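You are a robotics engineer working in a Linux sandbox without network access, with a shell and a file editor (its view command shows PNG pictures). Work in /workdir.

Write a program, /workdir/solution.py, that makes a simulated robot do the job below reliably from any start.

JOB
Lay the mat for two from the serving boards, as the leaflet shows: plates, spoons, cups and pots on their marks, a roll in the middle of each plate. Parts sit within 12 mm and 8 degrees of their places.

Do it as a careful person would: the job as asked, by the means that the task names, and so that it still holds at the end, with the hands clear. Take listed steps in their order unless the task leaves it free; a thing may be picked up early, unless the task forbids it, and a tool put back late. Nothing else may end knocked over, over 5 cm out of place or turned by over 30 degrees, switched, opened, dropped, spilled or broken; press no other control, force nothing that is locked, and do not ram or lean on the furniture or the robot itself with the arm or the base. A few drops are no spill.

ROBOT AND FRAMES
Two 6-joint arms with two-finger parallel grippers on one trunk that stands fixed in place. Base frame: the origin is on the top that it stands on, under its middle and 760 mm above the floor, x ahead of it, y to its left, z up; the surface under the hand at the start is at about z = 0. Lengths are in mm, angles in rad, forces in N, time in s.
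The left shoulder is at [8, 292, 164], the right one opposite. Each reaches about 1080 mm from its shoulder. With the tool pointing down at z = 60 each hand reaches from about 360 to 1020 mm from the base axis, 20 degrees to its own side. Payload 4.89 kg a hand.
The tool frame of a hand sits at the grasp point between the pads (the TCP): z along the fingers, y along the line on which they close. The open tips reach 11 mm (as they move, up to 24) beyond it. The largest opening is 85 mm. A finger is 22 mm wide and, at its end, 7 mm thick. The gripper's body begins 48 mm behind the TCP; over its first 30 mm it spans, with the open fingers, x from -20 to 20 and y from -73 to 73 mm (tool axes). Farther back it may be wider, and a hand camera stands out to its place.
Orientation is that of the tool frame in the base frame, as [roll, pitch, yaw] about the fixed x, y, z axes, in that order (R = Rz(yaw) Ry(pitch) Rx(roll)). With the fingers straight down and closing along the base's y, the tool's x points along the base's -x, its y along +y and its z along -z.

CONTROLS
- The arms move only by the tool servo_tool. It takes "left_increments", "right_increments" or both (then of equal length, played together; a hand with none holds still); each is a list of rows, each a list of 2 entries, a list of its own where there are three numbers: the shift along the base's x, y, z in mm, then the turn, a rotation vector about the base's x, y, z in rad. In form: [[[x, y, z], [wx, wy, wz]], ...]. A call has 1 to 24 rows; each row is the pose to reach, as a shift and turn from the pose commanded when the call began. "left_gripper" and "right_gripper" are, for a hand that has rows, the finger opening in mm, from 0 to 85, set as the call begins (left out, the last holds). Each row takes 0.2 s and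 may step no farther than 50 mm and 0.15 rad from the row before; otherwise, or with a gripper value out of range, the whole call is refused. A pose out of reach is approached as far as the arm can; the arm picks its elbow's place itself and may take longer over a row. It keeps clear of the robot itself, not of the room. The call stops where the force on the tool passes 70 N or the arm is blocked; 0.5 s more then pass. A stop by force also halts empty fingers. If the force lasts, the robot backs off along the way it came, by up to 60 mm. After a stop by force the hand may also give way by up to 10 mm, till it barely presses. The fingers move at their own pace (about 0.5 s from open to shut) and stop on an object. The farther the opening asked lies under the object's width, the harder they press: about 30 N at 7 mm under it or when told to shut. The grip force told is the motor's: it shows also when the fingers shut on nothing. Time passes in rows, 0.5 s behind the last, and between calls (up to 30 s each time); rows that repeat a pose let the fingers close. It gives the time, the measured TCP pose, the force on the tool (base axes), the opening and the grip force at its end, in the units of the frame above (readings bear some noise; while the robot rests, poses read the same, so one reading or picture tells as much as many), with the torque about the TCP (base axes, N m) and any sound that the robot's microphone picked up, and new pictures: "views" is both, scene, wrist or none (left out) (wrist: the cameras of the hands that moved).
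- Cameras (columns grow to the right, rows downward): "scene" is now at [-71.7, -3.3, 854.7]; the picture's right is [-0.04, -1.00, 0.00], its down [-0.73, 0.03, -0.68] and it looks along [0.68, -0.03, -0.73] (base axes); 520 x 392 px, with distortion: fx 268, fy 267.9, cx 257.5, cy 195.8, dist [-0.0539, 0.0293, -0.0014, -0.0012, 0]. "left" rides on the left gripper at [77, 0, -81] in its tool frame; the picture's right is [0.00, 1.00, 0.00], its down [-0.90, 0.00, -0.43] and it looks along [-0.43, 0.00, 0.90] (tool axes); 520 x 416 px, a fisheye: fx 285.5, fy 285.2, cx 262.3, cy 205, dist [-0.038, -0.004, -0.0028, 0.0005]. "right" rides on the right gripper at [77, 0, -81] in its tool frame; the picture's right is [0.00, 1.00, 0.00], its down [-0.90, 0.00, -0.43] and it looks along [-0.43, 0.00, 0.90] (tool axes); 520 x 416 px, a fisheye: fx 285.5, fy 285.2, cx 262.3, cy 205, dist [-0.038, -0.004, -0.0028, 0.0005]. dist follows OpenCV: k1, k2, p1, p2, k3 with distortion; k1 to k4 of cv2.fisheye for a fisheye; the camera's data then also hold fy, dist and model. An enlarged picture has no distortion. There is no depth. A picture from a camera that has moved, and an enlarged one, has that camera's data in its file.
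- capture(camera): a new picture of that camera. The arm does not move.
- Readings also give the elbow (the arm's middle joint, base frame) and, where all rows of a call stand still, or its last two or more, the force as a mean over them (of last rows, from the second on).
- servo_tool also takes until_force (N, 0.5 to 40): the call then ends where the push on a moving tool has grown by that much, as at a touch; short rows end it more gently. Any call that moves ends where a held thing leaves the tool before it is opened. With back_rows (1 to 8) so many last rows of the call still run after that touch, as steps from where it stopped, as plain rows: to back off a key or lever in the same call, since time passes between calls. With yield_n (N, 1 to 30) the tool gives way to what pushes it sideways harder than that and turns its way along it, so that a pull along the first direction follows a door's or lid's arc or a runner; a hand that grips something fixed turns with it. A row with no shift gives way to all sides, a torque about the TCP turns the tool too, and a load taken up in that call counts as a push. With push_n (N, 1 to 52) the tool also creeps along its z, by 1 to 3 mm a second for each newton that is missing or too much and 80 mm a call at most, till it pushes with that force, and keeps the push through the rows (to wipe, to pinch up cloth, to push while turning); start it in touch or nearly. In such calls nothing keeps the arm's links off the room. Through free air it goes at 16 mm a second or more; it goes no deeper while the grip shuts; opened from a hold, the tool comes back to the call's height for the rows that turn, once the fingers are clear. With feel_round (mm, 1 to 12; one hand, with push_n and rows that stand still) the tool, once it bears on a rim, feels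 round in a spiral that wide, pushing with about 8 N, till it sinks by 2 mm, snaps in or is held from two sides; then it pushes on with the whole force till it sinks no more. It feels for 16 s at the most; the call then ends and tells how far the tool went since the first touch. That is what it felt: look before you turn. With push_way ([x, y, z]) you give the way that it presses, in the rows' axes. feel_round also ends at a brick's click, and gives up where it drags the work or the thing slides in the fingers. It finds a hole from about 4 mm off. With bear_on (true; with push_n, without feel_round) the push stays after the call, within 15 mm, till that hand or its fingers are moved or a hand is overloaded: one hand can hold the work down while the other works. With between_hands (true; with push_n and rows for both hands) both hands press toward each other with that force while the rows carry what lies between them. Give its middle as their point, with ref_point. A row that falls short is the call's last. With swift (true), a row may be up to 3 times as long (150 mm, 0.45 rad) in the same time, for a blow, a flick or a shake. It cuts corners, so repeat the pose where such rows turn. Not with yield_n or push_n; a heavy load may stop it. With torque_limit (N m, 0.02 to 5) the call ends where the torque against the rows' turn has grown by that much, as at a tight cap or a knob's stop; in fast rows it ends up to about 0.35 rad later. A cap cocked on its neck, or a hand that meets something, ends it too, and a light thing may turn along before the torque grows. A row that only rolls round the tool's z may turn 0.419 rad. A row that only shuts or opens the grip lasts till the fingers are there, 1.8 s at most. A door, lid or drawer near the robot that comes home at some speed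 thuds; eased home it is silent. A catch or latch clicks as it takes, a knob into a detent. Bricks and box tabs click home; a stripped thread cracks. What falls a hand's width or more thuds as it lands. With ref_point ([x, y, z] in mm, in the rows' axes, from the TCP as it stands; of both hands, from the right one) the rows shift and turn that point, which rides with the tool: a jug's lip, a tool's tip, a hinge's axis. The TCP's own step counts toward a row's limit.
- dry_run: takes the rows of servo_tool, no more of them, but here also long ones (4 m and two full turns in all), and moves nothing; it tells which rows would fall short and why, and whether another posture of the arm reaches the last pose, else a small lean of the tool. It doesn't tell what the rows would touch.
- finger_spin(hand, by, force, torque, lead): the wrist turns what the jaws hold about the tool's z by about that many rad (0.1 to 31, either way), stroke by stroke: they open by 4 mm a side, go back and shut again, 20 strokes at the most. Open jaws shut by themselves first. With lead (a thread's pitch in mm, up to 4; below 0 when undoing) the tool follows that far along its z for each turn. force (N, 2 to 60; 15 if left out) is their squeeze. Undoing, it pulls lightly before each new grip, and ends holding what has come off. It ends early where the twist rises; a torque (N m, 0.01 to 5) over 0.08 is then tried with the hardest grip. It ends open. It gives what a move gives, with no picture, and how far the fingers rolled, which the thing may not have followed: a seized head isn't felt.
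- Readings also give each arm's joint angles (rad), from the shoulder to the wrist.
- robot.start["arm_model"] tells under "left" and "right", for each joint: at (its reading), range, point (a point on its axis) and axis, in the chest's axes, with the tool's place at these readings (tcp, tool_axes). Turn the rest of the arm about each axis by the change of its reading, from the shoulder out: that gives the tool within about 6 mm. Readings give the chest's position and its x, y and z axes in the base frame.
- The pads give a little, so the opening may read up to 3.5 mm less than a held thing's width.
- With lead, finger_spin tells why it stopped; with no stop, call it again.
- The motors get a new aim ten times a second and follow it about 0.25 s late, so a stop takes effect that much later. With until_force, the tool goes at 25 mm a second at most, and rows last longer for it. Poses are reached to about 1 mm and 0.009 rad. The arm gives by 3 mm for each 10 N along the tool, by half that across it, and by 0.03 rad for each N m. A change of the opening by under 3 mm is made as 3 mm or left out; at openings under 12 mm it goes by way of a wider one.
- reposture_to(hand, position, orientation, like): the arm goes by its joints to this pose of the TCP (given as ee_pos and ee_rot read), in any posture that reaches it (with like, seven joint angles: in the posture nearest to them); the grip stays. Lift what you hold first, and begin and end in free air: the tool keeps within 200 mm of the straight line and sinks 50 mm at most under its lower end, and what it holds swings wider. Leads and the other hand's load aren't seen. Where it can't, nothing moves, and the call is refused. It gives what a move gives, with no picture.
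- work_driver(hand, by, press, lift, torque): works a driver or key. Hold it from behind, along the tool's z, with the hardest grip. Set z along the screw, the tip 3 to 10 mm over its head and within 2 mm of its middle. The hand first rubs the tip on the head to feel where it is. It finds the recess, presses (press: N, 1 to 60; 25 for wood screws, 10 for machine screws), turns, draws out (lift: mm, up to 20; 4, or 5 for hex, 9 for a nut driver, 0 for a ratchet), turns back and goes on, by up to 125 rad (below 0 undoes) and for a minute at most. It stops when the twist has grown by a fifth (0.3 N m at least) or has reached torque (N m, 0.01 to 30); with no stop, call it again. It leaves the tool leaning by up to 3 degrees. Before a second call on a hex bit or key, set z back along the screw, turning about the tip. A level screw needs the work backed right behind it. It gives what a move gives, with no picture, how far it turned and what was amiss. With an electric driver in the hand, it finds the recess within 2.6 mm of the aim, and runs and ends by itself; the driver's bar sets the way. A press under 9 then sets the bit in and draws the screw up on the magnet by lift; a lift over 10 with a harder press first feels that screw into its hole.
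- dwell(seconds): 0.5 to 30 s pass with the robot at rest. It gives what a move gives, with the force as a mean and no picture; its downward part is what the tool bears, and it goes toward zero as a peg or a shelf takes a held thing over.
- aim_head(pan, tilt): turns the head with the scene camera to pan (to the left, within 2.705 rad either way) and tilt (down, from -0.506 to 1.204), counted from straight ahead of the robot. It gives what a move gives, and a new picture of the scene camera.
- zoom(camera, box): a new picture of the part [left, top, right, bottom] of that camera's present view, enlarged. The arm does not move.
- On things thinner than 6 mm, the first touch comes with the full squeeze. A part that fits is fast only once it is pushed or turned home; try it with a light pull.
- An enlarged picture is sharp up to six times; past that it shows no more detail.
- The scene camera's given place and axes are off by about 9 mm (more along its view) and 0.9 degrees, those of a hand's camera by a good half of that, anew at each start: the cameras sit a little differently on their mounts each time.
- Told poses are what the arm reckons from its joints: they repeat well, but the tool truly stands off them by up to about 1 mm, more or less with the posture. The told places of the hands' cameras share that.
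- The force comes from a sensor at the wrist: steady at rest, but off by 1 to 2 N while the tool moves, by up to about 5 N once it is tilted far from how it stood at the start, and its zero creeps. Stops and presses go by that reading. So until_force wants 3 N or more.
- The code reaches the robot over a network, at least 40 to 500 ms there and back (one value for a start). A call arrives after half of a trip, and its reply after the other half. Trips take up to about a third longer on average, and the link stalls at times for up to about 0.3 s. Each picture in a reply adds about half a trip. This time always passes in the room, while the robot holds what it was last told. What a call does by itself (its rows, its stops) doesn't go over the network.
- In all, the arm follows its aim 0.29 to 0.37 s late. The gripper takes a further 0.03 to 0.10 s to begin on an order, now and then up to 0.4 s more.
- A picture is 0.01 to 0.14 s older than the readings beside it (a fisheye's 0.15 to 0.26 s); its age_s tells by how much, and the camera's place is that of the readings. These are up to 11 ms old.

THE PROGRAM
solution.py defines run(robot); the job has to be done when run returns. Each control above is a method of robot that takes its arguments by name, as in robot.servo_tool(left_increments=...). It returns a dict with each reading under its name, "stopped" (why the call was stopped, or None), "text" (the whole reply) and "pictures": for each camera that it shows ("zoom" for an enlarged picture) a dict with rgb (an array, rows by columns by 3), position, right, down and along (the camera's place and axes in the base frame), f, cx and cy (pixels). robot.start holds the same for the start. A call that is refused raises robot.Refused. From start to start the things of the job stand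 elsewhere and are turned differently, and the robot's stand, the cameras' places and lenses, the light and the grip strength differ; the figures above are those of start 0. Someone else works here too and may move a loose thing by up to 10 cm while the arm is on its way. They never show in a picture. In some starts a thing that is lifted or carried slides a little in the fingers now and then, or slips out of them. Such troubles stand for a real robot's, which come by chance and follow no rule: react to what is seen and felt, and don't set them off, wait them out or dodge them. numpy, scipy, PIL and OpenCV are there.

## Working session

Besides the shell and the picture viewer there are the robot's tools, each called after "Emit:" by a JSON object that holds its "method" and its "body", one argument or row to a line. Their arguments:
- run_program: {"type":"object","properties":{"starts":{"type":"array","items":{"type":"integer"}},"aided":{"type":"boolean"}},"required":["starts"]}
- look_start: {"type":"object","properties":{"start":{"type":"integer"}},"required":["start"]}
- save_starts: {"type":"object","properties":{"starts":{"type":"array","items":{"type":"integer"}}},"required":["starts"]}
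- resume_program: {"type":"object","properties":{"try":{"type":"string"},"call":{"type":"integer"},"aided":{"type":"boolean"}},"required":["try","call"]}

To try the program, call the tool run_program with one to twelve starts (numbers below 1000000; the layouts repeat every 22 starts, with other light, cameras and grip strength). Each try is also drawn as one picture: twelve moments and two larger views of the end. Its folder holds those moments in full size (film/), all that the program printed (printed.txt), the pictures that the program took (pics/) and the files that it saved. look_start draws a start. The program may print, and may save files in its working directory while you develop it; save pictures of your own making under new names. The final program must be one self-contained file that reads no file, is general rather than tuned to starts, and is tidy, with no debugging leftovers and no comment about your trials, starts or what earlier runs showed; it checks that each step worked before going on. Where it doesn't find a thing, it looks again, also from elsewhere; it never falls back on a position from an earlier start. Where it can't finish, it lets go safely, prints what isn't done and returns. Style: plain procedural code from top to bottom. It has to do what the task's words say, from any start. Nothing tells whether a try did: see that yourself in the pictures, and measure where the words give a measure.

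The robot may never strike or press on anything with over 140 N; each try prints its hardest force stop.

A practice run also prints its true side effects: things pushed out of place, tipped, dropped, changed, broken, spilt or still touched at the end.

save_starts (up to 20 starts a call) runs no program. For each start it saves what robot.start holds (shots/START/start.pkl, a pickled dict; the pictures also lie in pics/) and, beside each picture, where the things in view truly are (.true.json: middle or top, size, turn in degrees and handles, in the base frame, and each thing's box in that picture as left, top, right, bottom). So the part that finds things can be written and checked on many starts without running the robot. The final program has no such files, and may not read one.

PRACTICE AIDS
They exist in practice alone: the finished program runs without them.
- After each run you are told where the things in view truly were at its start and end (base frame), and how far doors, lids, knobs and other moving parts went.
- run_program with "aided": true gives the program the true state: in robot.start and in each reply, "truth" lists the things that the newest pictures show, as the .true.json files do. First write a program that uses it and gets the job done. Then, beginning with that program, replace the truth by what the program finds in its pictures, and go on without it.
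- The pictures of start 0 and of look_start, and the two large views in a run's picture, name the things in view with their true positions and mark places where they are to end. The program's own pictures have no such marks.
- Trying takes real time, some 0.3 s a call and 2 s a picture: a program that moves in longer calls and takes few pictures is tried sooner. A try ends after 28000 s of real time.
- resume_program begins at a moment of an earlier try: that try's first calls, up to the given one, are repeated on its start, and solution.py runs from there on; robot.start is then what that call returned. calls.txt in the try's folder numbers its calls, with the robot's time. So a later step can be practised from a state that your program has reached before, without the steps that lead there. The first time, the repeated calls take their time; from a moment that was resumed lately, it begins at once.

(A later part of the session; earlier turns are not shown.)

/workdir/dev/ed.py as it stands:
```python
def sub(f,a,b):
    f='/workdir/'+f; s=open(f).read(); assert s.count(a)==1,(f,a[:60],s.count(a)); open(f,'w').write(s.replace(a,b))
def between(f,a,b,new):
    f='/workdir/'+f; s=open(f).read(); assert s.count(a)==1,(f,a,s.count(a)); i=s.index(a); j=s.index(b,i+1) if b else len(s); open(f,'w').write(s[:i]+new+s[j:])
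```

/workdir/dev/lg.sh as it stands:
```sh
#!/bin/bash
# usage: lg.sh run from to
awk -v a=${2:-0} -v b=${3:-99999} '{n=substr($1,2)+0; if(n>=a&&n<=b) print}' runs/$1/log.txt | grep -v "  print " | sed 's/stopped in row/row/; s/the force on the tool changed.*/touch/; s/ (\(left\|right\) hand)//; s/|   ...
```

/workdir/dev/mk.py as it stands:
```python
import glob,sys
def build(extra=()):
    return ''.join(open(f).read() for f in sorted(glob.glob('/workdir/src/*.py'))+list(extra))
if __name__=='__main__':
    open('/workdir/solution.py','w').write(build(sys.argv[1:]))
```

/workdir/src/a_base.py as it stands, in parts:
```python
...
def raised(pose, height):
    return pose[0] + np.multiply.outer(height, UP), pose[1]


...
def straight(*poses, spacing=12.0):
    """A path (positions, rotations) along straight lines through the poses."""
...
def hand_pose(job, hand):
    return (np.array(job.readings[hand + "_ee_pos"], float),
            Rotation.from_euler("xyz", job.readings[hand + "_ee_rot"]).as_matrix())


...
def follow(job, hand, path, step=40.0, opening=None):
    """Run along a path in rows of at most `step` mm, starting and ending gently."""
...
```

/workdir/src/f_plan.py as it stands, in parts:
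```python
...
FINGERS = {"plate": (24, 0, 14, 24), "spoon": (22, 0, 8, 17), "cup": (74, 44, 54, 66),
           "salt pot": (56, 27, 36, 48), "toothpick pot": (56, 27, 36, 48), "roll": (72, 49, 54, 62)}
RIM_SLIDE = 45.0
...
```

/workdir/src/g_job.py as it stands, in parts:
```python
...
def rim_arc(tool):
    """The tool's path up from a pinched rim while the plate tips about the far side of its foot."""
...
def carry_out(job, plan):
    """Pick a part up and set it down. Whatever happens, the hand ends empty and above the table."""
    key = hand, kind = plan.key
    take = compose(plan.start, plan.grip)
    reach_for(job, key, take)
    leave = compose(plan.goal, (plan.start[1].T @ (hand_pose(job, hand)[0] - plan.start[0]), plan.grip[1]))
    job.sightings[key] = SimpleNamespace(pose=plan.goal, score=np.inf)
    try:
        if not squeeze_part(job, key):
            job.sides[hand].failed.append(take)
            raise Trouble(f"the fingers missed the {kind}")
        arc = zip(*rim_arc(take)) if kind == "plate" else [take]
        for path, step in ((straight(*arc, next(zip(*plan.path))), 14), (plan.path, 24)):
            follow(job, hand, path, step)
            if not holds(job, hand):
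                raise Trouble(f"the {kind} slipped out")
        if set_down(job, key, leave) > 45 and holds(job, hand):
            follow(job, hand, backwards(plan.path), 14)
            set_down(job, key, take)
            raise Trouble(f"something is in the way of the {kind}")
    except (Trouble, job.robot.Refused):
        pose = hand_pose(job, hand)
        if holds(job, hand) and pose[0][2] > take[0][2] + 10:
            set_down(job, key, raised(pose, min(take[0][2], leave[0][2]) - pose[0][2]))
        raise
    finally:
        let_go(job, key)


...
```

Emit:
{"method": "run_program", "body": {
  "starts": [13],
  "aided": true
}}

```text
start 13: the program ran to its end; ended at 1347 s after 912 calls; force stops 0; side effects: none; picture: runs/041_start13/film.png
truly, at the start (base frame, mm): dinner plate middle [675.0, -543.0, 22.0], turned 90.0 degrees; table spoon middle [644.0, -335.0, 13.0], turned -41.0 degrees; steel cup middle [877.0, -366.0, 44.0], turned 23.0 degrees; bread roll middle [855.0, -480.0, 28.0], turned -180.0 degrees; salt pot middle [773.0, -374.0, 45.0], turned -20.0 degrees; dinner plate middle [690.0, 463.0, 22.0], turned 90.0 degrees; table spoon middle [676.0, 276.0, 13.0], turned -162.0 degrees; steel cup middle [899.0, 282.0, 44.0], turned 145.0 degrees; bread roll middle [869.0, 422.0, 28.0], turned -177.0 degrees; toothpick pot middle [891.0, 558.0, 45.0], turned -169.0 degrees; table laying leaflet middle [535.0, -40.0, 143.0], turned 90.0 degrees; printed table mat middle [760.0, -40.0, 2.0], turned 90.0 degrees; left serving board middle [725.0, -510.0, 4.0], turned 90.0 degrees; right serving board middle [740.0, 430.0, 4.0], turned 90.0 degrees; red cloth middle [408.0, -651.0, 13.0], its own corners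 [[357.0, -520.0, 3.0], [331.0, -669.0, 6.0], [351.0, -742.0, 23.0], [466.0, -549.0, 21.0]], 51% lying open; bag of rolls middle [253.0, 80.0, 30.0]
truly, at the end (base frame, mm): dinner plate middle [675.0, -543.0, 22.0], turned 90.0 degrees; table spoon middle [644.0, -335.0, 13.0], turned -41.0 degrees; steel cup middle [877.0, -366.0, 44.0], turned 23.0 degrees; bread roll middle [800.0, -158.0, 24.0], turned -163.0 degrees; salt pot middle [773.0, -374.0, 45.0], turned -20.0 degrees; dinner plate middle [690.0, 463.0, 22.0], turned 90.0 degrees; table spoon middle [676.0, 276.0, 13.0], turned -162.0 degrees; steel cup middle [899.0, 282.0, 44.0], turned 145.0 degrees; bread roll middle [800.0, 79.0, 24.0], turned -156.0 degrees; toothpick pot middle [891.0, 558.0, 45.0], turned -169.0 degrees; table laying leaflet middle [536.0, -41.0, 143.0], turned 91.0 degrees; lid middle [600.0, 655.0, 238.0], turned -90.0 degrees; right serving board middle [740.0, 430.0, 4.0], turned 90.0 degrees
```

```bash
cd /workdir; sort -s -k2,2 runs/041_start13/exp.txt | sed 's/calls/c/; s/slid/s/; s/tilt \([0-9]\)/t\1/; s/turned /y/'
```

```text
r high ! w 52.0 ff 0.1 1.2 2.5 c 1 s 0 t0 y0 
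r high - w 48.1 ff 3.2 3.1 3.0 c 1 s -1 t1 y0 
r high ! w 51.1 ff 1.1 1.8 2.1 c 1 s 0 t0 y0 
r high ! w 50.0 ff 1.1 1.0 1.4 c 1 s -0 t0 y0 
r high ! w 51.1 ff 0.6 5.1 2.2 c 1 s 1 t2 y-1 
l high - w 47.5 ff 3.8 3.1 3.0 c 1 s -1 t0 y0 
l high ! w 50.4 ff 1.0 1.2 0.8 c 1 s -1 t0 y0 
l high - w 47.5 ff 3.6 3.4 3.6 c 1 s -0 t0 y-1 
l high - w 48.1 ff 3.1 2.9 2.7 c 1 s -0 t0 y-1 
l high - w 50.0 ff 1.6 1.8 2.2 c 1 s -1 t0 y0 
r lean ! w 52.0 ff 0.7 2.2 1.7 c 1 s -0 t1 y-1 
r lean - w 47.5 ff 2.7 2.6 2.8 c 1 s -1 t0 y0 
r lean - w 47.5 ff 3.2 2.8 3.2 c 1 s -0 t0 y0 
r lean ! w 49.7 ff 3.7 1.9 1.9 c 1 s -1 t0 y0 
r lean ! w 50.0 ff 0.7 1.4 1.1 c 1 s -0 t0 y0 
l lean - w 50.0 ff 1.7 1.3 1.5 c 1 s -1 t1 y0 LOST
l lean ! w 50.4 ff 2.2 1.6 1.4 c 1 s -1 t0 y0 LOST
l lean ! w 50.8 ff 1.1 1.9 1.4 c 1 s -0 t0 y0 LOST
l lean ! w 52.0 ff 0.5 2.3 1.1 c 1 s -1 t0 y0 
l lean - w 50.0 ff 1.8 1.9 1.8 c 1 s -1 t0 y1 
r long - w 66.8 ff 0.8 1.0 1.5 c 1 s -1 t0 y-1 
r long ! w 67.1 ff 0.3 0.5 0.9 c 1 s 0 t1 y0 
r long - w 66.8 ff 1.1 1.3 1.6 c 2 s 1 t2 y0 
r long ! w 67.1 ff 0.8 0.7 0.9 c 1 s -0 t0 y0 
r long - w 64.8 ff 2.6 1.9 2.0 c 1 s -0 t1 y1 
r long ! w 66.4 ff 0.4 1.2 0.9 c 1 s -0 t0 y0 
l long - w 66.8 ff 0.9 1.2 1.5 c 7 s 29 t0 y3 LOST
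l long - w 66.1 ff 1.1 1.2 1.2 c 1 s -1 t0 y0 
l long ! w 67.1 ff 1.6 1.4 0.8 c 1 s -0 t0 y0 
l long ! w 67.1 ff 1.8 1.8 1.4 c 1 s -0 t0 y0 
l long ! w 67.7 ff 3.2 1.1 1.7 c 1 s -0 t0 y-1 
l long ! w 67.1 ff 0.4 0.3 0.6 c 1 s -0 t0 y0 
r nominal - w 47.5 ff 2.4 2.6 2.9 c 1 s -0 t0 y0 
r nominal ! w 50.0 ff 2.0 1.8 1.6 c 1 s -1 t0 y0 
r nominal - w 48.1 ff 2.7 2.2 2.5 c 1 s -1 t0 y-1 
r nominal ! w 50.4 ff 1.1 1.2 1.2 c 1 s -1 t0 y0 
r nominal - w 49.7 ff 1.2 1.9 1.3 c 1 s -0 t0 y0 
l nominal ! w 51.1 ff 0.8 1.6 2.0 c 1 s 1 t2 y0 
l nominal - w 49.7 ff 1.4 1.6 2.3 c 1 s 0 t0 y0 
l nominal ! w 51.7 ff 0.1 2.1 2.1 c 1 s -0 t1 y1 
l nominal - w 50.0 ff 2.3 2.2 1.9 c 1 s -1 t0 y0 
l nominal ! w 51.1 ff 0.5 2.3 1.7 c 1 s -0 t0 y0 
r staged - w 48.4 ff 2.5 2.5 2.2 c 2 s 0 t2 y0 
r staged ! w 51.1 ff 0.6 1.4 1.0 c 1 s -0 t0 y-1 
r staged - w 49.7 ff 1.8 2.2 1.3 c 1 s -0 t1 y0 
r staged - w 48.4 ff 2.9 2.3 3.0 c 1 s -1 t0 y0 
r staged - w 49.7 ff 1.8 2.2 2.2 c 1 s 0 t1 y-1 
l staged ! w 52.0 ff 0.4 2.7 2.1 c 1 s -0 t1 y0 
l staged ! w 51.1 ff 0.5 4.8 2.0 c 1 s -0 t0 y-1 
l staged ! w 50.0 ff 1.2 1.2 1.3 c 1 s -0 t1 y0 
l staged - w 49.1 ff 2.1 1.5 1.7 c 1 s 2 t3 y0 
l staged ! w 51.1 ff 0.7 0.6 1.1 c 1 s -0 t0 y0 
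r tilt15 ! w 51.1 ff 0.3 1.8 1.3 c 1 s 1 t1 y0 
r tilt15 ! w 50.4 ff 2.4 1.0 1.0 c 1 s -0 t1 y-1 
r tilt15 ! w 50.0 ff 2.2 1.5 1.7 c 1 s -1 t1 y-1 
r tilt15 ! w 51.7 ff 1.0 1.9 1.5 c 1 s 0 t1 y0 
r tilt15 - w 47.5 ff 3.0 2.6 3.1 c 1 s -0 t1 y-1 
l tilt15 ! w 50.0 ff 0.5 0.9 1.3 c 1 s -1 t1 y0 
l tilt15 ! w 51.1 ff 0.7 0.8 2.1 c 1 s 0 t0 y0 
l tilt15 ! w 51.1 ff 0.7 2.2 1.9 c 1 s 0 t1 y0 
l tilt15 ! w 51.1 ff 0.6 1.1 2.2 c 1 s 0 t0 y0 
l tilt15 ! w 50.0 ff 0.8 1.2 1.2 c 1 s -0 t1 y0 
r tilt30 - w 49.1 ff 0.4 1.4 1.2 c 2 s 4 t18 y-3 
r tilt30 ! w 49.7 ff 0.2 1.2 1.1 c 1 s 0 t2 y0 
r tilt30 - w 48.4 ff 1.5 1.4 1.6 c 1 s -0 t0 y0 
r tilt30 - w 49.1 ff 1.2 0.3 1.2 c 1 s 7 t32 y-10 
r tilt30 - w 49.7 ff 1.3 1.2 1.2 c 1 s 6 t22 y-4 
l tilt30 - w 49.1 ff 0.6 1.0 0.9 c 1 s 6 t25 y-4 
l tilt30 - w 49.1 ff 1.1 1.6 0.9 c 1 s 3 t13 y-2 
l tilt30 - w 49.1 ff 1.1 1.4 1.3 c 1 s 4 t18 y-4 
l tilt30 - w 48.4 ff 1.6 1.8 1.5 c 1 s -1 t1 y0 
l tilt30 - w 49.7 ff 0.6 0.9 1.0 c 1 s 4 t15 y-3 
r twist - w 51.7 ff 1.8 1.4 1.4 c 1 s 0 t1 y5 
r twist ! w 53.3 ff 2.2 0.9 1.4 c 1 s 3 t3 y5 
r twist - w 50.4 ff 2.8 2.4 2.5 c 1 s 0 t1 y5 
r twist ! w 53.3 ff 0.3 0.7 1.3 c 1 s 3 t2 y6 
r twist - w 51.7 ff 1.3 1.3 1.9 c 1 s -0 t1 y2 
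l twist ! w 54.4 ff 0.1 0.6 1.0 c 1 s 3 t4 y5 
l twist - w 50.4 ff 2.7 2.3 2.9 c 1 s -0 t1 y5 
l twist ! w 52.7 ff 0.6 1.0 1.2 c 1 s 2 t2 y4 
l twist ! w 53.3 ff 1.1 1.1 0.6 c 1 s 30 t0 y7 
l twist ! w 54.0 ff 0.4 1.4 1.2 c 1 s 0 t0 y3 
```

```bash
cd /workdir; python - <<'EOF'
import sys; sys.path.insert(0,'dev')
from ed import *
sub('src/f_plan.py','"roll": (72, 49, 54, 62)','"roll": (72, 48, 54, 62)')
sub('src/g_job.py','''        arc = zip(*rim_arc(take)) if kind == "plate" else [take]
        for path, step in ((straight(*arc, next(zip(*plan.path))), 14), (plan.path, 24)):
            follow(job, hand, path, step)
''','''        lift_off = (rim_arc(take), 14) if kind == "plate" else (raised(hand_pose(job, hand), 10), 2)
        for path, step in (lift_off, (next(zip(*plan.path)), 14), (plan.path, 24)):
            follow(job, hand, path, step)
''')
EOF
python dev/mk.py dev/log.py; python -c "import solution"; rm -f log.txt
```

```text
(no output)
```

Emit:
{"method": "run_program", "body": {
  "starts": [81]
}}

```text
start 81: the program ran to its end; ended at 834 s after 338 calls; force stops 0; side effects: none; picture: runs/042_start81/film.png
truly, at the start (base frame, mm): dinner plate middle [675.0, -593.0, 22.0], turned 90.0 degrees; table spoon middle [705.0, -435.0, 16.0], turned 180.0 degrees; steel cup middle [876.0, -403.0, 43.0], turned 118.0 degrees; bread roll middle [879.0, -585.0, 28.0], turned 132.0 degrees; salt pot middle [886.0, -673.0, 45.0], turned 11.0 degrees; dinner plate middle [666.0, 407.0, 22.0], turned -179.0 degrees; table spoon middle [673.0, 210.0, 13.0], turned 34.0 degrees; steel cup middle [836.0, 267.0, 44.0], turned -151.0 degrees; bread roll middle [870.0, 350.0, 28.0], turned 180.0 degrees; toothpick pot middle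 [880.0, 451.0, 45.0], turned 36.0 degrees; table laying leaflet middle [535.0, -90.0, 143.0], turned 90.0 degrees; left serving board middle [725.0, -560.0, 4.0], turned 90.0 degrees; printed table mat middle [760.0, -90.0, 2.0], turned 90.0 degrees; red cloth middle [408.0, -701.0, 13.0], its own corners [[357.0, -570.0, 3.0], [330.0, -719.0, 6.0], [351.0, -792.0, 23.0], [466.0, -599.0, 21.0]], 51% lying open; right serving board middle [740.0, 380.0, 4.0], turned 90.0 degrees
truly, at the end (base frame, mm): dinner plate middle [787.0, -275.0, 18.0], turned 105.0 degrees; table spoon middle [798.0, -127.0, 12.0], turned 180.0 degrees; steel cup middle [653.0, -127.0, 40.0], turned 139.0 degrees; bread roll middle [785.0, -275.0, 27.0], turned 89.0 degrees; salt pot middle [642.0, -367.0, 41.0], turned 25.0 degrees; dinner plate middle [785.0, 31.0, 18.0], turned -119.0 degrees; table spoon middle [797.0, 173.0, 12.0], turned 180.0 degrees; steel cup middle [651.0, 173.0, 40.0], turned -162.0 degrees; bread roll middle [785.0, 29.0, 27.0], turned 90.0 degrees; toothpick pot middle [640.0, -53.0, 41.0], turned -4.0 degrees; orange flask middle [600.0, 605.0, 124.0], turned -90.0 degrees; left serving board middle [725.0, -560.0, 4.0], turned 90.0 degrees; right serving board middle [740.0, 380.0, 4.0], turned 90.0 degrees; red cloth middle [408.0, -701.0, 13.0], its own corners [[357.0, -570.0, 3.0], [330.0, -719.0, 6.0], [351.0, -792.0, 23.0], [466.0, -599.0, 21.0]], 51% lying open
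the mat is laid
```

```bash
cd /workdir; cat > dev/rolls.sh <<'EOF'
#!/bin/bash
for r in runs/$1*; do echo -n "${r#runs/}: "; awk '/MOVE.*roll/{f=1} /locate/{f=0} f&&/servo/' $r/log.txt | sed -E 's/.*servo (.) ([0-9]+) uf ([^ ]+) pos \[[^]]* ([0-9.]+) *\] F \[[^]]* ([-0-9.]+) *\] w ([0-9.]+) ff ([0-9.-]+) \| (.{0,1}).*/\1\2 z\4 w\6 f\7\8/' | awk '{w=substr($3,2)+0; if(w<55) printf "%s %s %s %s; ",$1,$2,$3,$4}'; echo; done
EOF
chmod +x dev/rolls.sh; dev/rolls.sh 042; dev/lg.sh 033_start76 0 9999 200 | grep -E "MOVE|TROUBLE|MISSING|  cup" | cut -c1-150
```

```text
042_start81: r4 z36.3 w49.3 f1.8; r13 z33.9 w49.3 f2.1; l4 z35.5 w49.3 f1.9; l12 z33.9 w49.3 f1.8; 
[20]  cup  [ 894.  -368.9   43.7] yaw -3.2 tilt 0 sc 0.23  
[38]  cup  [581.6 210.1  25.6] yaw -92.7 tilt 90 sc 0.26  
[38] MOVE ('right', 'spoon') cost 71 [ 761.7 -379.8   13.4] -> [755.3 -74.7  12.5] tool [ 761.7 -379.8   35.2] [  0.   0. -10.] [755.3 -74.7  34.3] [ 
[62]  cup  [ 891.7 -367.5   44.9] yaw 1.5 tilt 0 sc 0.20  
[62] MOVE ('right', 'plate') cost 68 [ 644.8 -608.4   21.5] -> [ 786.7 -222.8   17.5] tool [ 590.8 -702.  37.3] [ 4.2  7.3 -5.4] [ 758.7 -327.2   33.3
[87]  cup  [ 894.9 -370.1   44.4] yaw 6.8 tilt 0 sc 0.23  
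[87] MOVE ('left', 'plate') cost 67 [620.  456.7  21.5] -> [786.   76.6  17.5] tool [697.1 533.8  39.3] [-5.4 -5.4 -6.4] [814.3 181.8  35.3] [-2.  -7.
[112]  cup  [581.4 211.9  24.9] yaw -92.9 tilt 90 sc 0.24  
[112] MOVE ('right', 'spoon') cost 55 [756.2 -75.8  11. ] -> [799.8 -77.1  12.5] tool [756.2 -75.8  31.2] [  0.   0. -10.] [799.8 -77.1  32.7] [  0.  
[138]  cup  [ 894.6 -369.6   43.9] yaw 8.3 tilt 0 sc 0.23  
[138] MOVE ('left', 'spoon') cost 46 [720.9 303.9  14.3] -> [799.1 222.8  12.5] tool [720.9 303.9  35.2] [  0.   0. -10.] [799.1 222.8  33.4] [  0.   
[162]  cup  [581.3 211.   24.9] yaw -92.6 tilt 90 sc 0.25  
[162] MOVE ('right', 'cup') cost 32 [ 894.6 -369.6   43.9] -> [652.6 -77.1  40. ] tool [ 894.6 -369.6   59.9] [-2.   1.5 -9.7] [652.6 -77.1  56. ] [-2
[187]  cup  [650.1 -75.5  36.4] yaw -4.6 tilt 0 sc 0.44 ON 
[215]  cup  [582.5 224.3  25.7] yaw -93.5 tilt 90 sc 0.26  
[215] MOVE ('left', 'cup') cost 94 [582.5 224.3  25.7] -> [630.3 338.9  35.3] tool [582.2 219.9  28.3] [-0.3 -5.  -8.7] [627.1 335.7  37.9] [-3.5 -3.5
[239]  cup  [630.1 338.1  33.1] yaw -134.1 tilt 90 sc 0.24  
[239] MOVE ('left', 'cup') cost 39 [630.1 338.1  33.1] -> [651.9 222.7  40. ] tool [625.9 333.8  33.1] [ 2.9  3.  -9.1] [651.9 222.7  46. ] [-7.9 -4.5
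[263]  cup  [648.1 222.3  37.6] yaw -150.5 tilt 0 sc 0.35 ON 
[263] MOVE ('left', 'toothpick pot') cost 51 [785.5 404.6  44.5] -> [641.7  -1.7  41. ] tool [785.5 404.6  60.5] [-2.2  1.1 -9.7] [641.7  -1.7  57. ] 
[287]  cup  [648.  222.4  37.3] yaw -150.2 tilt 0 sc 0.36 ON 
[287] MOVE ('right', 'salt pot') cost 33 [ 876.8 -601.2   45.4] -> [ 642.5 -318.  41. ] tool [ 876.8 -601.2   61.4] [ 1.7  1.8 -9.7] [ 642.5 -318.  57
[311]  cup  [649.9 -75.8  36. ] yaw -5.0 tilt 0 sc 0.46 ON 
[311] MOVE ('right', 'roll') cost 47 [ 855.5 -481.  29.3] -> [ 785.5 -223.6   26.5] tool [ 855.5 -481.  36.3] [  0.   0. -10.] [ 785.5 -223.6   33.5] 
[337]  cup  [650.1 -75.9  36.8] yaw -7.5 tilt 0 sc 0.42 ON 
[337] MOVE ('left', 'roll') cost 63 [805.7 503.7  28.6] -> [786.4  78.2  26.5] tool [805.7 503.7  35.6] [-2.6  1.4 -9.6] [786.4  78.2  33.5] [-0.  -3.
[363]  cup  [648.  222.4  37. ] yaw -150.1 tilt 0 sc 0.33 ON 
[377]  cup  [649.8 -75.9  36.7] yaw -9.1 tilt 0 sc 0.44 ON 
```

Emit:
{"method": "run_program", "body": {
  "starts": [72,70,58,83,84,85,86,87,88,90,92,93]
}}

```text
start 72: the program ran to its end; ended at 769 s after 338 calls; force stops 0; side effects: none; picture: runs/043_start72/film.png
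truly, at the start (base frame, mm): dinner plate middle [675.0, -543.0, 22.0], turned 90.0 degrees; table spoon middle [705.0, -385.0, 16.0], turned 180.0 degrees; steel cup middle [877.0, -349.0, 43.0], turned -83.0 degrees; bread roll middle [855.0, -480.0, 28.0], turned 180.0 degrees; salt pot middle [892.0, -584.0, 45.0], turned 75.0 degrees; dinner plate middle [690.0, 463.0, 22.0], turned 90.0 degrees; table spoon middle [618.0, 274.0, 13.0], turned 14.0 degrees; steel cup middle [847.0, 273.0, 43.0], turned 77.0 degrees; bread roll middle [889.0, 369.0, 28.0], turned -139.0 degrees; toothpick pot middle [876.0, 555.0, 45.0], turned 65.0 degrees; lid middle [600.0, 655.0, 238.0], turned -90.0 degrees; left serving board middle [725.0, -510.0, 4.0], turned 90.0 degrees; lid middle [570.0, 785.0, 226.0], turned -90.0 degrees; orange flask middle [600.0, 655.0, 124.0], turned -90.0 degrees; red cloth middle [408.0, -651.0, 13.0], its own corners [[357.0, -520.0, 3.0], [331.0, -669.0, 6.0], [351.0, -742.0, 23.0], [466.0, -549.0, 21.0]], 51% lying open; fork middle [340.0, 598.0, 11.0], turned -172.0 degrees
truly, at the end (base frame, mm): dinner plate middle [783.0, -227.0, 18.0], turned 92.0 degrees; table spoon middle [798.0, -75.0, 12.0], turned -180.0 degrees; steel cup middle [652.0, -76.0, 40.0], turned -47.0 degrees; bread roll middle [783.0, -225.0, 27.0], turned 90.0 degrees; salt pot middle [641.0, -315.0, 41.0], turned 99.0 degrees; dinner plate middle [784.0, 80.0, 18.0], turned 134.0 degrees; table spoon middle [798.0, 226.0, 12.0], turned 180.0 degrees; steel cup middle [650.0, 226.0, 40.0], turned 83.0 degrees; bread roll middle [785.0, 80.0, 27.0], turned 92.0 degrees; toothpick pot middle [642.0, 0.0, 41.0], turned 26.0 degrees; left serving board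 middle [725.0, -510.0, 4.0], turned 90.0 degrees; right serving board middle [740.0, 430.0, 4.0], turned 90.0 degrees; red cloth middle [408.0, -651.0, 13.0], its own corners [[357.0, -520.0, 3.0], [331.0, -669.0, 6.0], [351.0, -742.0, 23.0], [466.0, -549.0, 21.0]], 51% lying open
the mat is laid

start 70: the program ran to its end; ended at 765 s after 344 calls; force stops 0; side effects: none; picture: runs/043_start70/film.png
truly, at the start (base frame, mm): dinner plate middle [675.0, -493.0, 22.0], turned 90.0 degrees; table spoon middle [705.0, -335.0, 16.0], turned 180.0 degrees; steel cup middle [855.0, -345.0, 44.0], turned 90.0 degrees; bread roll middle [855.0, -430.0, 28.0], turned -180.0 degrees; salt pot middle [847.0, -528.0, 45.0], turned 57.0 degrees; dinner plate middle [688.0, 527.0, 22.0], turned 89.0 degrees; table spoon middle [715.0, 368.0, 16.0], turned 179.0 degrees; steel cup middle [865.0, 635.0, 44.0], turned -132.0 degrees; bread roll middle [878.0, 390.0, 28.0], turned 104.0 degrees; toothpick pot middle [888.0, 535.0, 45.0], turned -16.0 degrees; table laying leaflet middle [538.0, 9.0, 143.0], turned 90.0 degrees; left serving board middle [725.0, -460.0, 4.0], turned 90.0 degrees; printed table mat middle [760.0, 10.0, 2.0], turned 90.0 degrees; bag of rolls middle [253.0, 130.0, 30.0]; bag of snacks middle [296.0, -46.0, 32.0]; pot holder middle [292.0, 337.0, 9.0]
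truly, at the end (base frame, mm): dinner plate middle [785.0, -174.0, 18.0], turned 90.0 degrees; table spoon middle [799.0, -27.0, 12.0], turned 180.0 degrees; steel cup middle [651.0, -27.0, 40.0], turned 115.0 degrees; bread roll middle [785.0, -173.0, 27.0], turned 89.0 degrees; salt pot middle [642.0, -267.0, 41.0], turned 75.0 degrees; dinner plate middle [784.0, 130.0, 18.0], turned -17.0 degrees; table spoon middle [799.0, 274.0, 12.0], turned 180.0 degrees; steel cup middle [653.0, 274.0, 40.0], turned -155.0 degrees; bread roll middle [783.0, 129.0, 27.0], turned 87.0 degrees; toothpick pot middle [642.0, 49.0, 41.0], turned -61.0 degrees; orange flask middle [600.0, 705.0, 124.0], turned -90.0 degrees; left serving board middle [725.0, -460.0, 4.0], turned 90.0 degrees; right serving board middle [737.0, 493.0, 4.0], turned 89.0 degrees
the cup is not where it was seen; looking again
the mat is laid

start 58: the program ran to its end; ended at 1806 s after 712 calls; force stops 0; side effects: none; picture: runs/043_start58/film.png
truly, at the start (base frame, mm): dinner plate middle [675.0, -543.0, 22.0], turned 90.0 degrees; table spoon middle [705.0, -385.0, 16.0], turned 180.0 degrees; steel cup middle [842.0, -343.0, 42.0], turned 0.0 degrees; bread roll middle [908.0, -477.0, 26.0], turned 145.0 degrees; salt pot middle [859.0, -643.0, 45.0], turned -48.0 degrees; dinner plate middle [618.0, 484.0, 22.0], turned -3.0 degrees; table spoon middle [689.0, 316.0, 16.0], turned 179.0 degrees; steel cup middle [862.0, 315.0, 44.0], turned -3.0 degrees; bread roll middle [862.0, 486.0, 28.0], turned -168.0 degrees; toothpick pot middle [856.0, 560.0, 45.0], turned 60.0 degrees; table laying leaflet middle [535.0, -40.0, 143.0], turned 90.0 degrees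; left serving board middle [725.0, -510.0, 4.0], turned 90.0 degrees; printed table mat middle [760.0, -40.0, 2.0], turned 90.0 degrees; right serving board middle [712.0, 441.0, 4.0], turned 89.0 degrees; toothpick tube middle [263.0, -211.0, 11.0], turned -44.0 degrees
truly, at the end (base frame, mm): dinner plate middle [789.0, -226.0, 18.0], turned 103.0 degrees; table spoon middle [781.0, -340.0, 26.0], turned -150.0 degrees; steel cup middle [831.0, -465.0, 33.0], turned -9.0 degrees; bread roll middle [785.0, -225.0, 27.0], turned 92.0 degrees; salt pot middle [639.0, -317.0, 41.0], turned -19.0 degrees; dinner plate middle [785.0, 82.0, 18.0], turned 62.0 degrees; table spoon middle [799.0, 224.0, 12.0], turned 180.0 degrees; steel cup middle [654.0, 223.0, 40.0], turned -11.0 degrees; bread roll middle [785.0, 78.0, 27.0], turned 90.0 degrees; toothpick pot middle [642.0, -1.0, 41.0], turned -5.0 degrees; orange flask middle [600.0, 655.0, 124.0], turned -90.0 degrees; right serving board middle [712.0, 441.0, 4.0], turned 89.0 degrees; left serving board middle [725.0, -510.0, 4.0], turned 90.0 degrees
the right hand was held up on its way (stopped in row 6 (right hand): the held thing left the tool; the commanded pose is now the measured one); looking again
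the right hand was held up on its way (stopped in row 6 (right hand): the held thing left the tool; the commanded pose is now the measured one); looking again
the right spoon is out of reach; looking again
the right spoon is out of reach; looking again
the right spoon is out of reach; looking again
the right cup is not to be seen; looking again
the right cup is not to be seen; looking again
the right cup is not to be seen; looking again
the right cup is not to be seen; looking again
not done: spoon (right), cup (right)

start 83: the program ran to its end; ended at 886 s after 364 calls; force stops 0; side effects: none; picture: runs/043_start83/film.png
truly, at the start (base frame, mm): dinner plate middle [675.0, -543.0, 22.0], turned 90.0 degrees; table spoon middle [667.0, -387.0, 16.0], turned -4.0 degrees; steel cup middle [879.0, -352.0, 43.0], turned -176.0 degrees; bread roll middle [855.0, -480.0, 28.0], turned 180.0 degrees; salt pot middle [892.0, -557.0, 45.0], turned -155.0 degrees; dinner plate middle [690.0, 463.0, 22.0], turned 90.0 degrees; table spoon middle [660.0, 267.0, 10.0], turned 1.0 degrees; steel cup middle [907.0, 323.0, 44.0], turned 152.0 degrees; bread roll middle [870.0, 400.0, 28.0], turned 180.0 degrees; toothpick pot middle [833.0, 632.0, 18.0], turned 3.0 degrees; table laying leaflet middle [535.0, -40.0, 143.0], turned 90.0 degrees; left serving board middle [725.0, -510.0, 4.0], turned 90.0 degrees; bag of rolls middle [253.0, 80.0, 30.0]; bag of snacks middle [296.0, -96.0, 32.0]; red cloth middle [408.0, -651.0, 13.0], its own corners [[357.0, -520.0, 3.0], [330.0, -669.0, 6.0], [351.0, -742.0, 23.0], [466.0, -549.0, 21.0]], 51% lying open; pot holder middle [292.0, 287.0, 9.0]
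truly, at the end (base frame, mm): dinner plate middle [790.0, -226.0, 18.0], turned 103.0 degrees; table spoon middle [799.0, -76.0, 12.0], turned 180.0 degrees; steel cup middle [652.0, -76.0, 40.0], turned -109.0 degrees; bread roll middle [788.0, -224.0, 27.0], turned 90.0 degrees; salt pot middle [641.0, -316.0, 41.0], turned -135.0 degrees; dinner plate middle [790.0, 81.0, 18.0], turned 107.0 degrees; table spoon middle [799.0, 223.0, 12.0], turned 179.0 degrees; steel cup middle [652.0, 223.0, 40.0], turned 151.0 degrees; bread roll middle [788.0, 79.0, 27.0], turned 90.0 degrees; toothpick pot middle [639.0, -3.0, 41.0], turned 110.0 degrees; left serving board middle [725.0, -510.0, 4.0], turned 90.0 degrees; right serving board middle [740.0, 430.0, 4.0], turned 90.0 degrees
the mat is laid

start 84: the program ran to its end; ended at 755 s after 336 calls; force stops 0; side effects: none; picture: runs/043_start84/film.png
truly, at the start (base frame, mm): dinner plate middle [675.0, -543.0, 22.0], turned 90.0 degrees; table spoon middle [705.0, -385.0, 16.0], turned 180.0 degrees; steel cup middle [874.0, -349.0, 43.0], turned 72.0 degrees; bread roll middle [911.0, -469.0, 25.0], turned 144.0 degrees; salt pot middle [852.0, -579.0, 45.0], turned 14.0 degrees; dinner plate middle [690.0, 463.0, 22.0], turned 90.0 degrees; table spoon middle [606.0, 258.0, 13.0], turned 35.0 degrees; steel cup middle [882.0, 283.0, 44.0], turned 14.0 degrees; bread roll middle [870.0, 400.0, 28.0], turned 180.0 degrees; toothpick pot middle [875.0, 552.0, 45.0], turned -168.0 degrees; table laying leaflet middle [535.0, -40.0, 143.0], turned 90.0 degrees; printed table mat middle [760.0, -40.0, 2.0], turned 90.0 degrees; left serving board middle [725.0, -510.0, 4.0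], turned 90.0 degrees; right serving board middle [740.0, 430.0, 4.0], turned 90.0 degrees; bag of snacks middle [296.0, -96.0, 32.0]; bag of rolls middle [253.0, 80.0, 30.0]
truly, at the end (base frame, mm): dinner plate middle [784.0, -227.0, 18.0], turned 92.0 degrees; table spoon middle [798.0, -77.0, 12.0], turned 180.0 degrees; steel cup middle [650.0, -76.0, 40.0], turned 109.0 degrees; bread roll middle [782.0, -227.0, 27.0], turned 90.0 degrees; salt pot middle [643.0, -317.0, 41.0], turned 36.0 degrees; dinner plate middle [786.0, 81.0, 18.0], turned 135.0 degrees; table spoon middle [797.0, 223.0, 12.0], turned 180.0 degrees; steel cup middle [651.0, 220.0, 40.0], turned 10.0 degrees; bread roll middle [786.0, 78.0, 27.0], turned 89.0 degrees; toothpick pot middle [642.0, -1.0, 41.0], turned 147.0 degrees; left serving board middle [725.0, -510.0, 4.0], turned 90.0 degrees; right serving board middle [740.0, 430.0, 4.0], turned 90.0 degrees
the mat is laid

start 85: the program ran to its end; ended at 815 s after 359 calls; force stops 0; side effects: none; picture: runs/043_start85/film.png
truly, at the start (base frame, mm): dinner plate middle [647.0, -567.0, 22.0], turned -81.0 degrees; table spoon middle [700.0, -387.0, 16.0], turned -180.0 degrees; steel cup middle [850.0, -396.0, 44.0], turned 90.0 degrees; bread roll middle [851.0, -481.0, 28.0], turned -180.0 degrees; salt pot middle [836.0, -637.0, 45.0], turned 32.0 degrees; dinner plate middle [690.0, 463.0, 22.0], turned 90.0 degrees; table spoon middle [669.0, 276.0, 13.0], turned -169.0 degrees; steel cup middle [900.0, 281.0, 44.0], turned -38.0 degrees; bread roll middle [870.0, 400.0, 28.0], turned 180.0 degrees; toothpick pot middle [855.0, 543.0, 45.0], turned -65.0 degrees; table laying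 leaflet middle [535.0, -40.0, 143.0], turned 90.0 degrees; printed table mat middle [760.0, -40.0, 2.0], turned 90.0 degrees; bag of rolls middle [253.0, 80.0, 30.0]; left serving board middle [721.0, -512.0, 4.0], turned 90.0 degrees; bag of snacks middle [296.0, -96.0, 32.0]; pot holder middle [292.0, 287.0, 9.0]
truly, at the end (base frame, mm): dinner plate middle [785.0, -225.0, 18.0], turned -96.0 degrees; table spoon middle [798.0, -77.0, 12.0], turned 179.0 degrees; steel cup middle [652.0, -76.0, 40.0], turned 123.0 degrees; bread roll middle [783.0, -221.0, 27.0], turned 91.0 degrees; salt pot middle [642.0, -318.0, 41.0], turned 56.0 degrees; dinner plate middle [788.0, 81.0, 18.0], turned 121.0 degrees; table spoon middle [799.0, 224.0, 12.0], turned 179.0 degrees; steel cup middle [655.0, 224.0, 40.0], turned -50.0 degrees; bread roll middle [788.0, 81.0, 27.0], turned 90.0 degrees; toothpick pot middle [644.0, -1.0, 41.0], turned -171.0 degrees; left serving board middle [721.0, -512.0, 4.0], turned 90.0 degrees; right serving board middle [740.0, 430.0, 4.0], turned 90.0 degrees
the left hand was held up on its way (stopped in row 11 (left hand): the held thing left the tool; the commanded pose is now the measured one); looking again
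the mat is laid

start 86: the simulator could not run this start; take another

start 87: the program ran to its end; ended at 1011 s after 409 calls; force stops 0; side effects: none; picture: runs/043_start87/film.png
truly, at the start (base frame, mm): dinner plate middle [713.0, -583.0, 22.0], turned 82.0 degrees; table spoon middle [736.0, -327.0, 14.0], turned -82.0 degrees; steel cup middle [852.0, -362.0, 44.0], turned -39.0 degrees; bread roll middle [906.0, -473.0, 26.0], turned 92.0 degrees; salt pot middle [883.0, -564.0, 45.0], turned -10.0 degrees; dinner plate middle [690.0, 463.0, 22.0], turned 90.0 degrees; table spoon middle [720.0, 305.0, 16.0], turned 180.0 degrees; steel cup middle [883.0, 294.0, 44.0], turned -13.0 degrees; bread roll middle [897.0, 392.0, 28.0], turned -3.0 degrees; toothpick pot middle [853.0, 536.0, 45.0], turned -125.0 degrees; table laying leaflet middle [535.0, -40.0, 143.0], turned 90.0 degrees; toothpick tube middle [263.0, -211.0, 11.0], turned -44.0 degrees; left serving board middle [725.0, -510.0, 4.0], turned 90.0 degrees; lid middle [249.0, -226.0, 11.0], turned -44.0 degrees; red cloth middle [408.0, -651.0, 13.0], its own corners [[357.0, -520.0, 3.0], [331.0, -669.0, 6.0], [351.0, -742.0, 23.0], [466.0, -549.0, 21.0]], 51% lying open; bag of snacks middle [296.0, -96.0, 32.0]
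truly, at the end (base frame, mm): dinner plate middle [786.0, -226.0, 18.0], turned 97.0 degrees; table spoon middle [799.0, -76.0, 12.0], turned 180.0 degrees; steel cup middle [653.0, -77.0, 40.0], turned -25.0 degrees; bread roll middle [783.0, -225.0, 27.0], turned 91.0 degrees; salt pot middle [643.0, -318.0, 41.0], turned 4.0 degrees; dinner plate middle [785.0, 80.0, 18.0], turned 134.0 degrees; table spoon middle [799.0, 224.0, 12.0], turned 179.0 degrees; steel cup middle [652.0, 222.0, 40.0], turned -23.0 degrees; bread roll middle [786.0, 78.0, 27.0], turned 91.0 degrees; toothpick pot middle [641.0, -2.0, 41.0], turned -82.0 degrees; left serving board middle [725.0, -510.0, 4.0], turned 90.0 degrees; right serving board middle [740.0, 430.0, 4.0], turned 90.0 degrees
the left hand was held up on its way (stopped in row 8 (left hand): the held thing left the tool; the commanded pose is now the measured one); looking again
the mat is laid

start 88: the program ran to its end; ended at 776 s after 312 calls; force stops 0; side effects: none; picture: runs/043_start88/film.png
truly, at the start (base frame, mm): dinner plate middle [666.0, -550.0, 22.0], turned 90.0 degrees; table spoon middle [642.0, -387.0, 16.0], turned -7.0 degrees; steel cup middle [854.0, -560.0, 44.0], turned 164.0 degrees; bread roll middle [845.0, -485.0, 28.0], turned -180.0 degrees; salt pot middle [817.0, -645.0, 45.0], turned 102.0 degrees; dinner plate middle [638.0, 477.0, 22.0], turned 178.0 degrees; table spoon middle [720.0, 305.0, 16.0], turned 180.0 degrees; steel cup middle [883.0, 263.0, 42.0], turned -164.0 degrees; bread roll middle [870.0, 400.0, 28.0], turned 180.0 degrees; toothpick pot middle [798.0, 410.0, 45.0], turned 174.0 degrees; table laying leaflet middle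 [535.0, -40.0, 143.0], turned 90.0 degrees; left serving board middle [716.0, -516.0, 4.0], turned 90.0 degrees; printed table mat middle [760.0, -40.0, 2.0], turned 90.0 degrees; right serving board middle [740.0, 430.0, 4.0], turned 90.0 degrees; red cloth middle [408.0, -651.0, 13.0], its own corners [[357.0, -520.0, 3.0], [330.0, -669.0, 6.0], [351.0, -742.0, 23.0], [466.0, -549.0, 21.0]], 51% lying open; pot holder middle [292.0, 287.0, 9.0]
truly, at the end (base frame, mm): dinner plate middle [788.0, -226.0, 18.0], turned 105.0 degrees; table spoon middle [797.0, -76.0, 12.0], turned 180.0 degrees; steel cup middle [651.0, -75.0, 40.0], turned -133.0 degrees; bread roll middle [786.0, -224.0, 27.0], turned 90.0 degrees; salt pot middle [641.0, -317.0, 41.0], turned 119.0 degrees; dinner plate middle [785.0, 81.0, 18.0], turned -123.0 degrees; table spoon middle [799.0, 225.0, 12.0], turned -180.0 degrees; steel cup middle [651.0, 226.0, 40.0], turned -165.0 degrees; bread roll middle [786.0, 80.0, 27.0], turned 90.0 degrees; toothpick pot middle [642.0, -1.0, 41.0], turned 140.0 degrees; left serving board middle [716.0, -516.0, 4.0], turned 90.0 degrees; right serving board middle [740.0, 430.0, 4.0], turned 90.0 degrees; red cloth middle [408.0, -651.0, 13.0], its own corners [[357.0, -520.0, 3.0], [330.0, -669.0, 6.0], [351.0, -742.0, 23.0], [466.0, -549.0, 21.0]], 51% lying open
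the mat is laid

start 90: the program ran to its end; ended at 843 s after 372 calls; force stops 0; side effects: none; picture: runs/043_start90/film.png
truly, at the start (base frame, mm): dinner plate middle [650.0, -559.0, 22.0], turned 89.0 degrees; table spoon middle [688.0, -343.0, 11.0], turned -4.0 degrees; steel cup middle [810.0, -650.0, 44.0], turned -2.0 degrees; bread roll middle [881.0, -511.0, 26.0], turned 97.0 degrees; salt pot middle [796.0, -398.0, 45.0], turned 110.0 degrees; dinner plate middle [690.0, 463.0, 22.0], turned 90.0 degrees; table spoon middle [722.0, 278.0, 14.0], turned 9.0 degrees; steel cup middle [886.0, 298.0, 44.0], turned 113.0 degrees; bread roll middle [870.0, 400.0, 28.0], turned 180.0 degrees; toothpick pot middle [852.0, 465.0, 45.0], turned -64.0 degrees; lid middle [600.0, 655.0, 238.0], turned -90.0 degrees; orange flask middle [600.0, 655.0, 124.0], turned -90.0 degrees; lid middle [570.0, 785.0, 226.0], turned -90.0 degrees; fork middle [340.0, 598.0, 11.0], turned -172.0 degrees; drinking bottle middle [570.0, 785.0, 117.0], turned -90.0 degrees; brown plate middle [385.0, 745.0, 15.0], turned -90.0 degrees
truly, at the end (base frame, mm): dinner plate middle [785.0, -225.0, 18.0], turned 89.0 degrees; table spoon middle [798.0, -77.0, 12.0], turned 179.0 degrees; steel cup middle [653.0, -76.0, 40.0], turned 38.0 degrees; bread roll middle [786.0, -225.0, 27.0], turned 91.0 degrees; salt pot middle [644.0, -318.0, 41.0], turned 112.0 degrees; dinner plate middle [785.0, 80.0, 18.0], turned 0.0 degrees; table spoon middle [800.0, 224.0, 12.0], turned 180.0 degrees; steel cup middle [653.0, 223.0, 40.0], turned 114.0 degrees; bread roll middle [787.0, 80.0, 27.0], turned 91.0 degrees; toothpick pot middle [643.0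, -1.0, 41.0], turned -61.0 degrees; left serving board middle [701.0, -527.0, 4.0], turned 89.0 degrees; right serving board middle [740.0, 430.0, 4.0], turned 90.0 degrees
the mat is laid

start 92: the program ran to its end; ended at 704 s after 311 calls; force stops 0; side effects: none; picture: runs/043_start92/film.png
truly, at the start (base frame, mm): dinner plate middle [675.0, -493.0, 22.0], turned 90.0 degrees; table spoon middle [705.0, -335.0, 16.0], turned 180.0 degrees; steel cup middle [855.0, -345.0, 44.0], turned 90.0 degrees; bread roll middle [855.0, -430.0, 28.0], turned -180.0 degrees; salt pot middle [847.0, -528.0, 45.0], turned 57.0 degrees; dinner plate middle [688.0, 527.0, 22.0], turned 89.0 degrees; table spoon middle [715.0, 368.0, 16.0], turned 179.0 degrees; steel cup middle [865.0, 635.0, 44.0], turned -132.0 degrees; bread roll middle [878.0, 390.0, 28.0], turned 104.0 degrees; toothpick pot middle [888.0, 535.0, 45.0], turned -16.0 degrees; table laying leaflet middle [539.0, 6.0, 143.0], turned 90.0 degrees; left serving board middle [725.0, -460.0, 4.0], turned 90.0 degrees; bag of rolls middle [253.0, 130.0, 30.0]; pot holder middle [292.0, 337.0, 9.0]; printed table mat middle [760.0, 10.0, 2.0], turned 90.0 degrees; bag of snacks middle [296.0, -46.0, 32.0]
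truly, at the end (base frame, mm): dinner plate middle [785.0, -174.0, 18.0], turned 90.0 degrees; table spoon middle [799.0, -27.0, 12.0], turned 180.0 degrees; steel cup middle [653.0, -26.0, 40.0], turned 132.0 degrees; bread roll middle [785.0, -174.0, 27.0], turned 92.0 degrees; salt pot middle [641.0, -266.0, 41.0], turned 78.0 degrees; dinner plate middle [789.0, 130.0, 18.0], turned -15.0 degrees; table spoon middle [798.0, 274.0, 12.0], turned -180.0 degrees; steel cup middle [651.0, 273.0, 40.0], turned -160.0 degrees; bread roll middle [787.0, 130.0, 27.0], turned 89.0 degrees; toothpick pot middle [642.0, 50.0, 41.0], turned -29.0 degrees; orange flask middle [600.0, 705.0, 124.0], turned -90.0 degrees; left serving board middle [725.0, -460.0, 4.0], turned 90.0 degrees; right serving board middle [737.0, 493.0, 4.0], turned 89.0 degrees
the mat is laid

start 93: the program ran to its end; ended at 803 s after 312 calls; force stops 0; side effects: none; picture: runs/043_start93/film.png
truly, at the start (base frame, mm): dinner plate middle [646.0, -544.0, 22.0], turned -87.0 degrees; table spoon middle [691.0, -337.0, 14.0], turned -40.0 degrees; steel cup middle [829.0, -376.0, 44.0], turned -138.0 degrees; bread roll middle [882.0, -514.0, 28.0], turned -70.0 degrees; salt pot middle [847.0, -606.0, 45.0], turned -81.0 degrees; dinner plate middle [669.0, 461.0, 22.0], turned 3.0 degrees; table spoon middle [720.0, 305.0, 16.0], turned 180.0 degrees; steel cup middle [894.0, 267.0, 43.0], turned 179.0 degrees; bread roll middle [894.0, 413.0, 28.0], turned 138.0 degrees; toothpick pot middle [862.0, 534.0, 45.0], turned -93.0 degrees; table laying leaflet middle [535.0, -40.0, 143.0], turned 90.0 degrees; left serving board middle [725.0, -510.0,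 4.0], turned 90.0 degrees; red cloth middle [408.0, -651.0, 13.0], its own corners [[357.0, -520.0, 3.0], [331.0, -669.0, 6.0], [351.0, -742.0, 23.0], [466.0, -549.0, 21.0]], 51% lying open; bag of rolls middle [253.0, 80.0, 30.0]; pot holder middle [292.0, 287.0, 9.0]; toothpick tube middle [263.0, -211.0, 11.0], turned -44.0 degrees
truly, at the end (base frame, mm): dinner plate middle [787.0, -225.0, 18.0], turned 44.0 degrees; table spoon middle [798.0, -76.0, 12.0], turned 179.0 degrees; steel cup middle [652.0, -76.0, 40.0], turned -95.0 degrees; bread roll middle [787.0, -223.0, 27.0], turned 89.0 degrees; salt pot middle [642.0, -317.0, 41.0], turned -66.0 degrees; dinner plate middle [785.0, 81.0, 18.0], turned -101.0 degrees; table spoon middle [799.0, 224.0, 12.0], turned -180.0 degrees; steel cup middle [651.0, 225.0, 40.0], turned -176.0 degrees; bread roll middle [786.0, 80.0, 27.0], turned 90.0 degrees; toothpick pot middle [642.0, -1.0, 41.0], turned -113.0 degrees; left serving board middle [725.0, -510.0, 4.0], turned 90.0 degrees; right serving board middle [740.0, 430.0, 4.0], turned 90.0 degrees
the mat is laid
```

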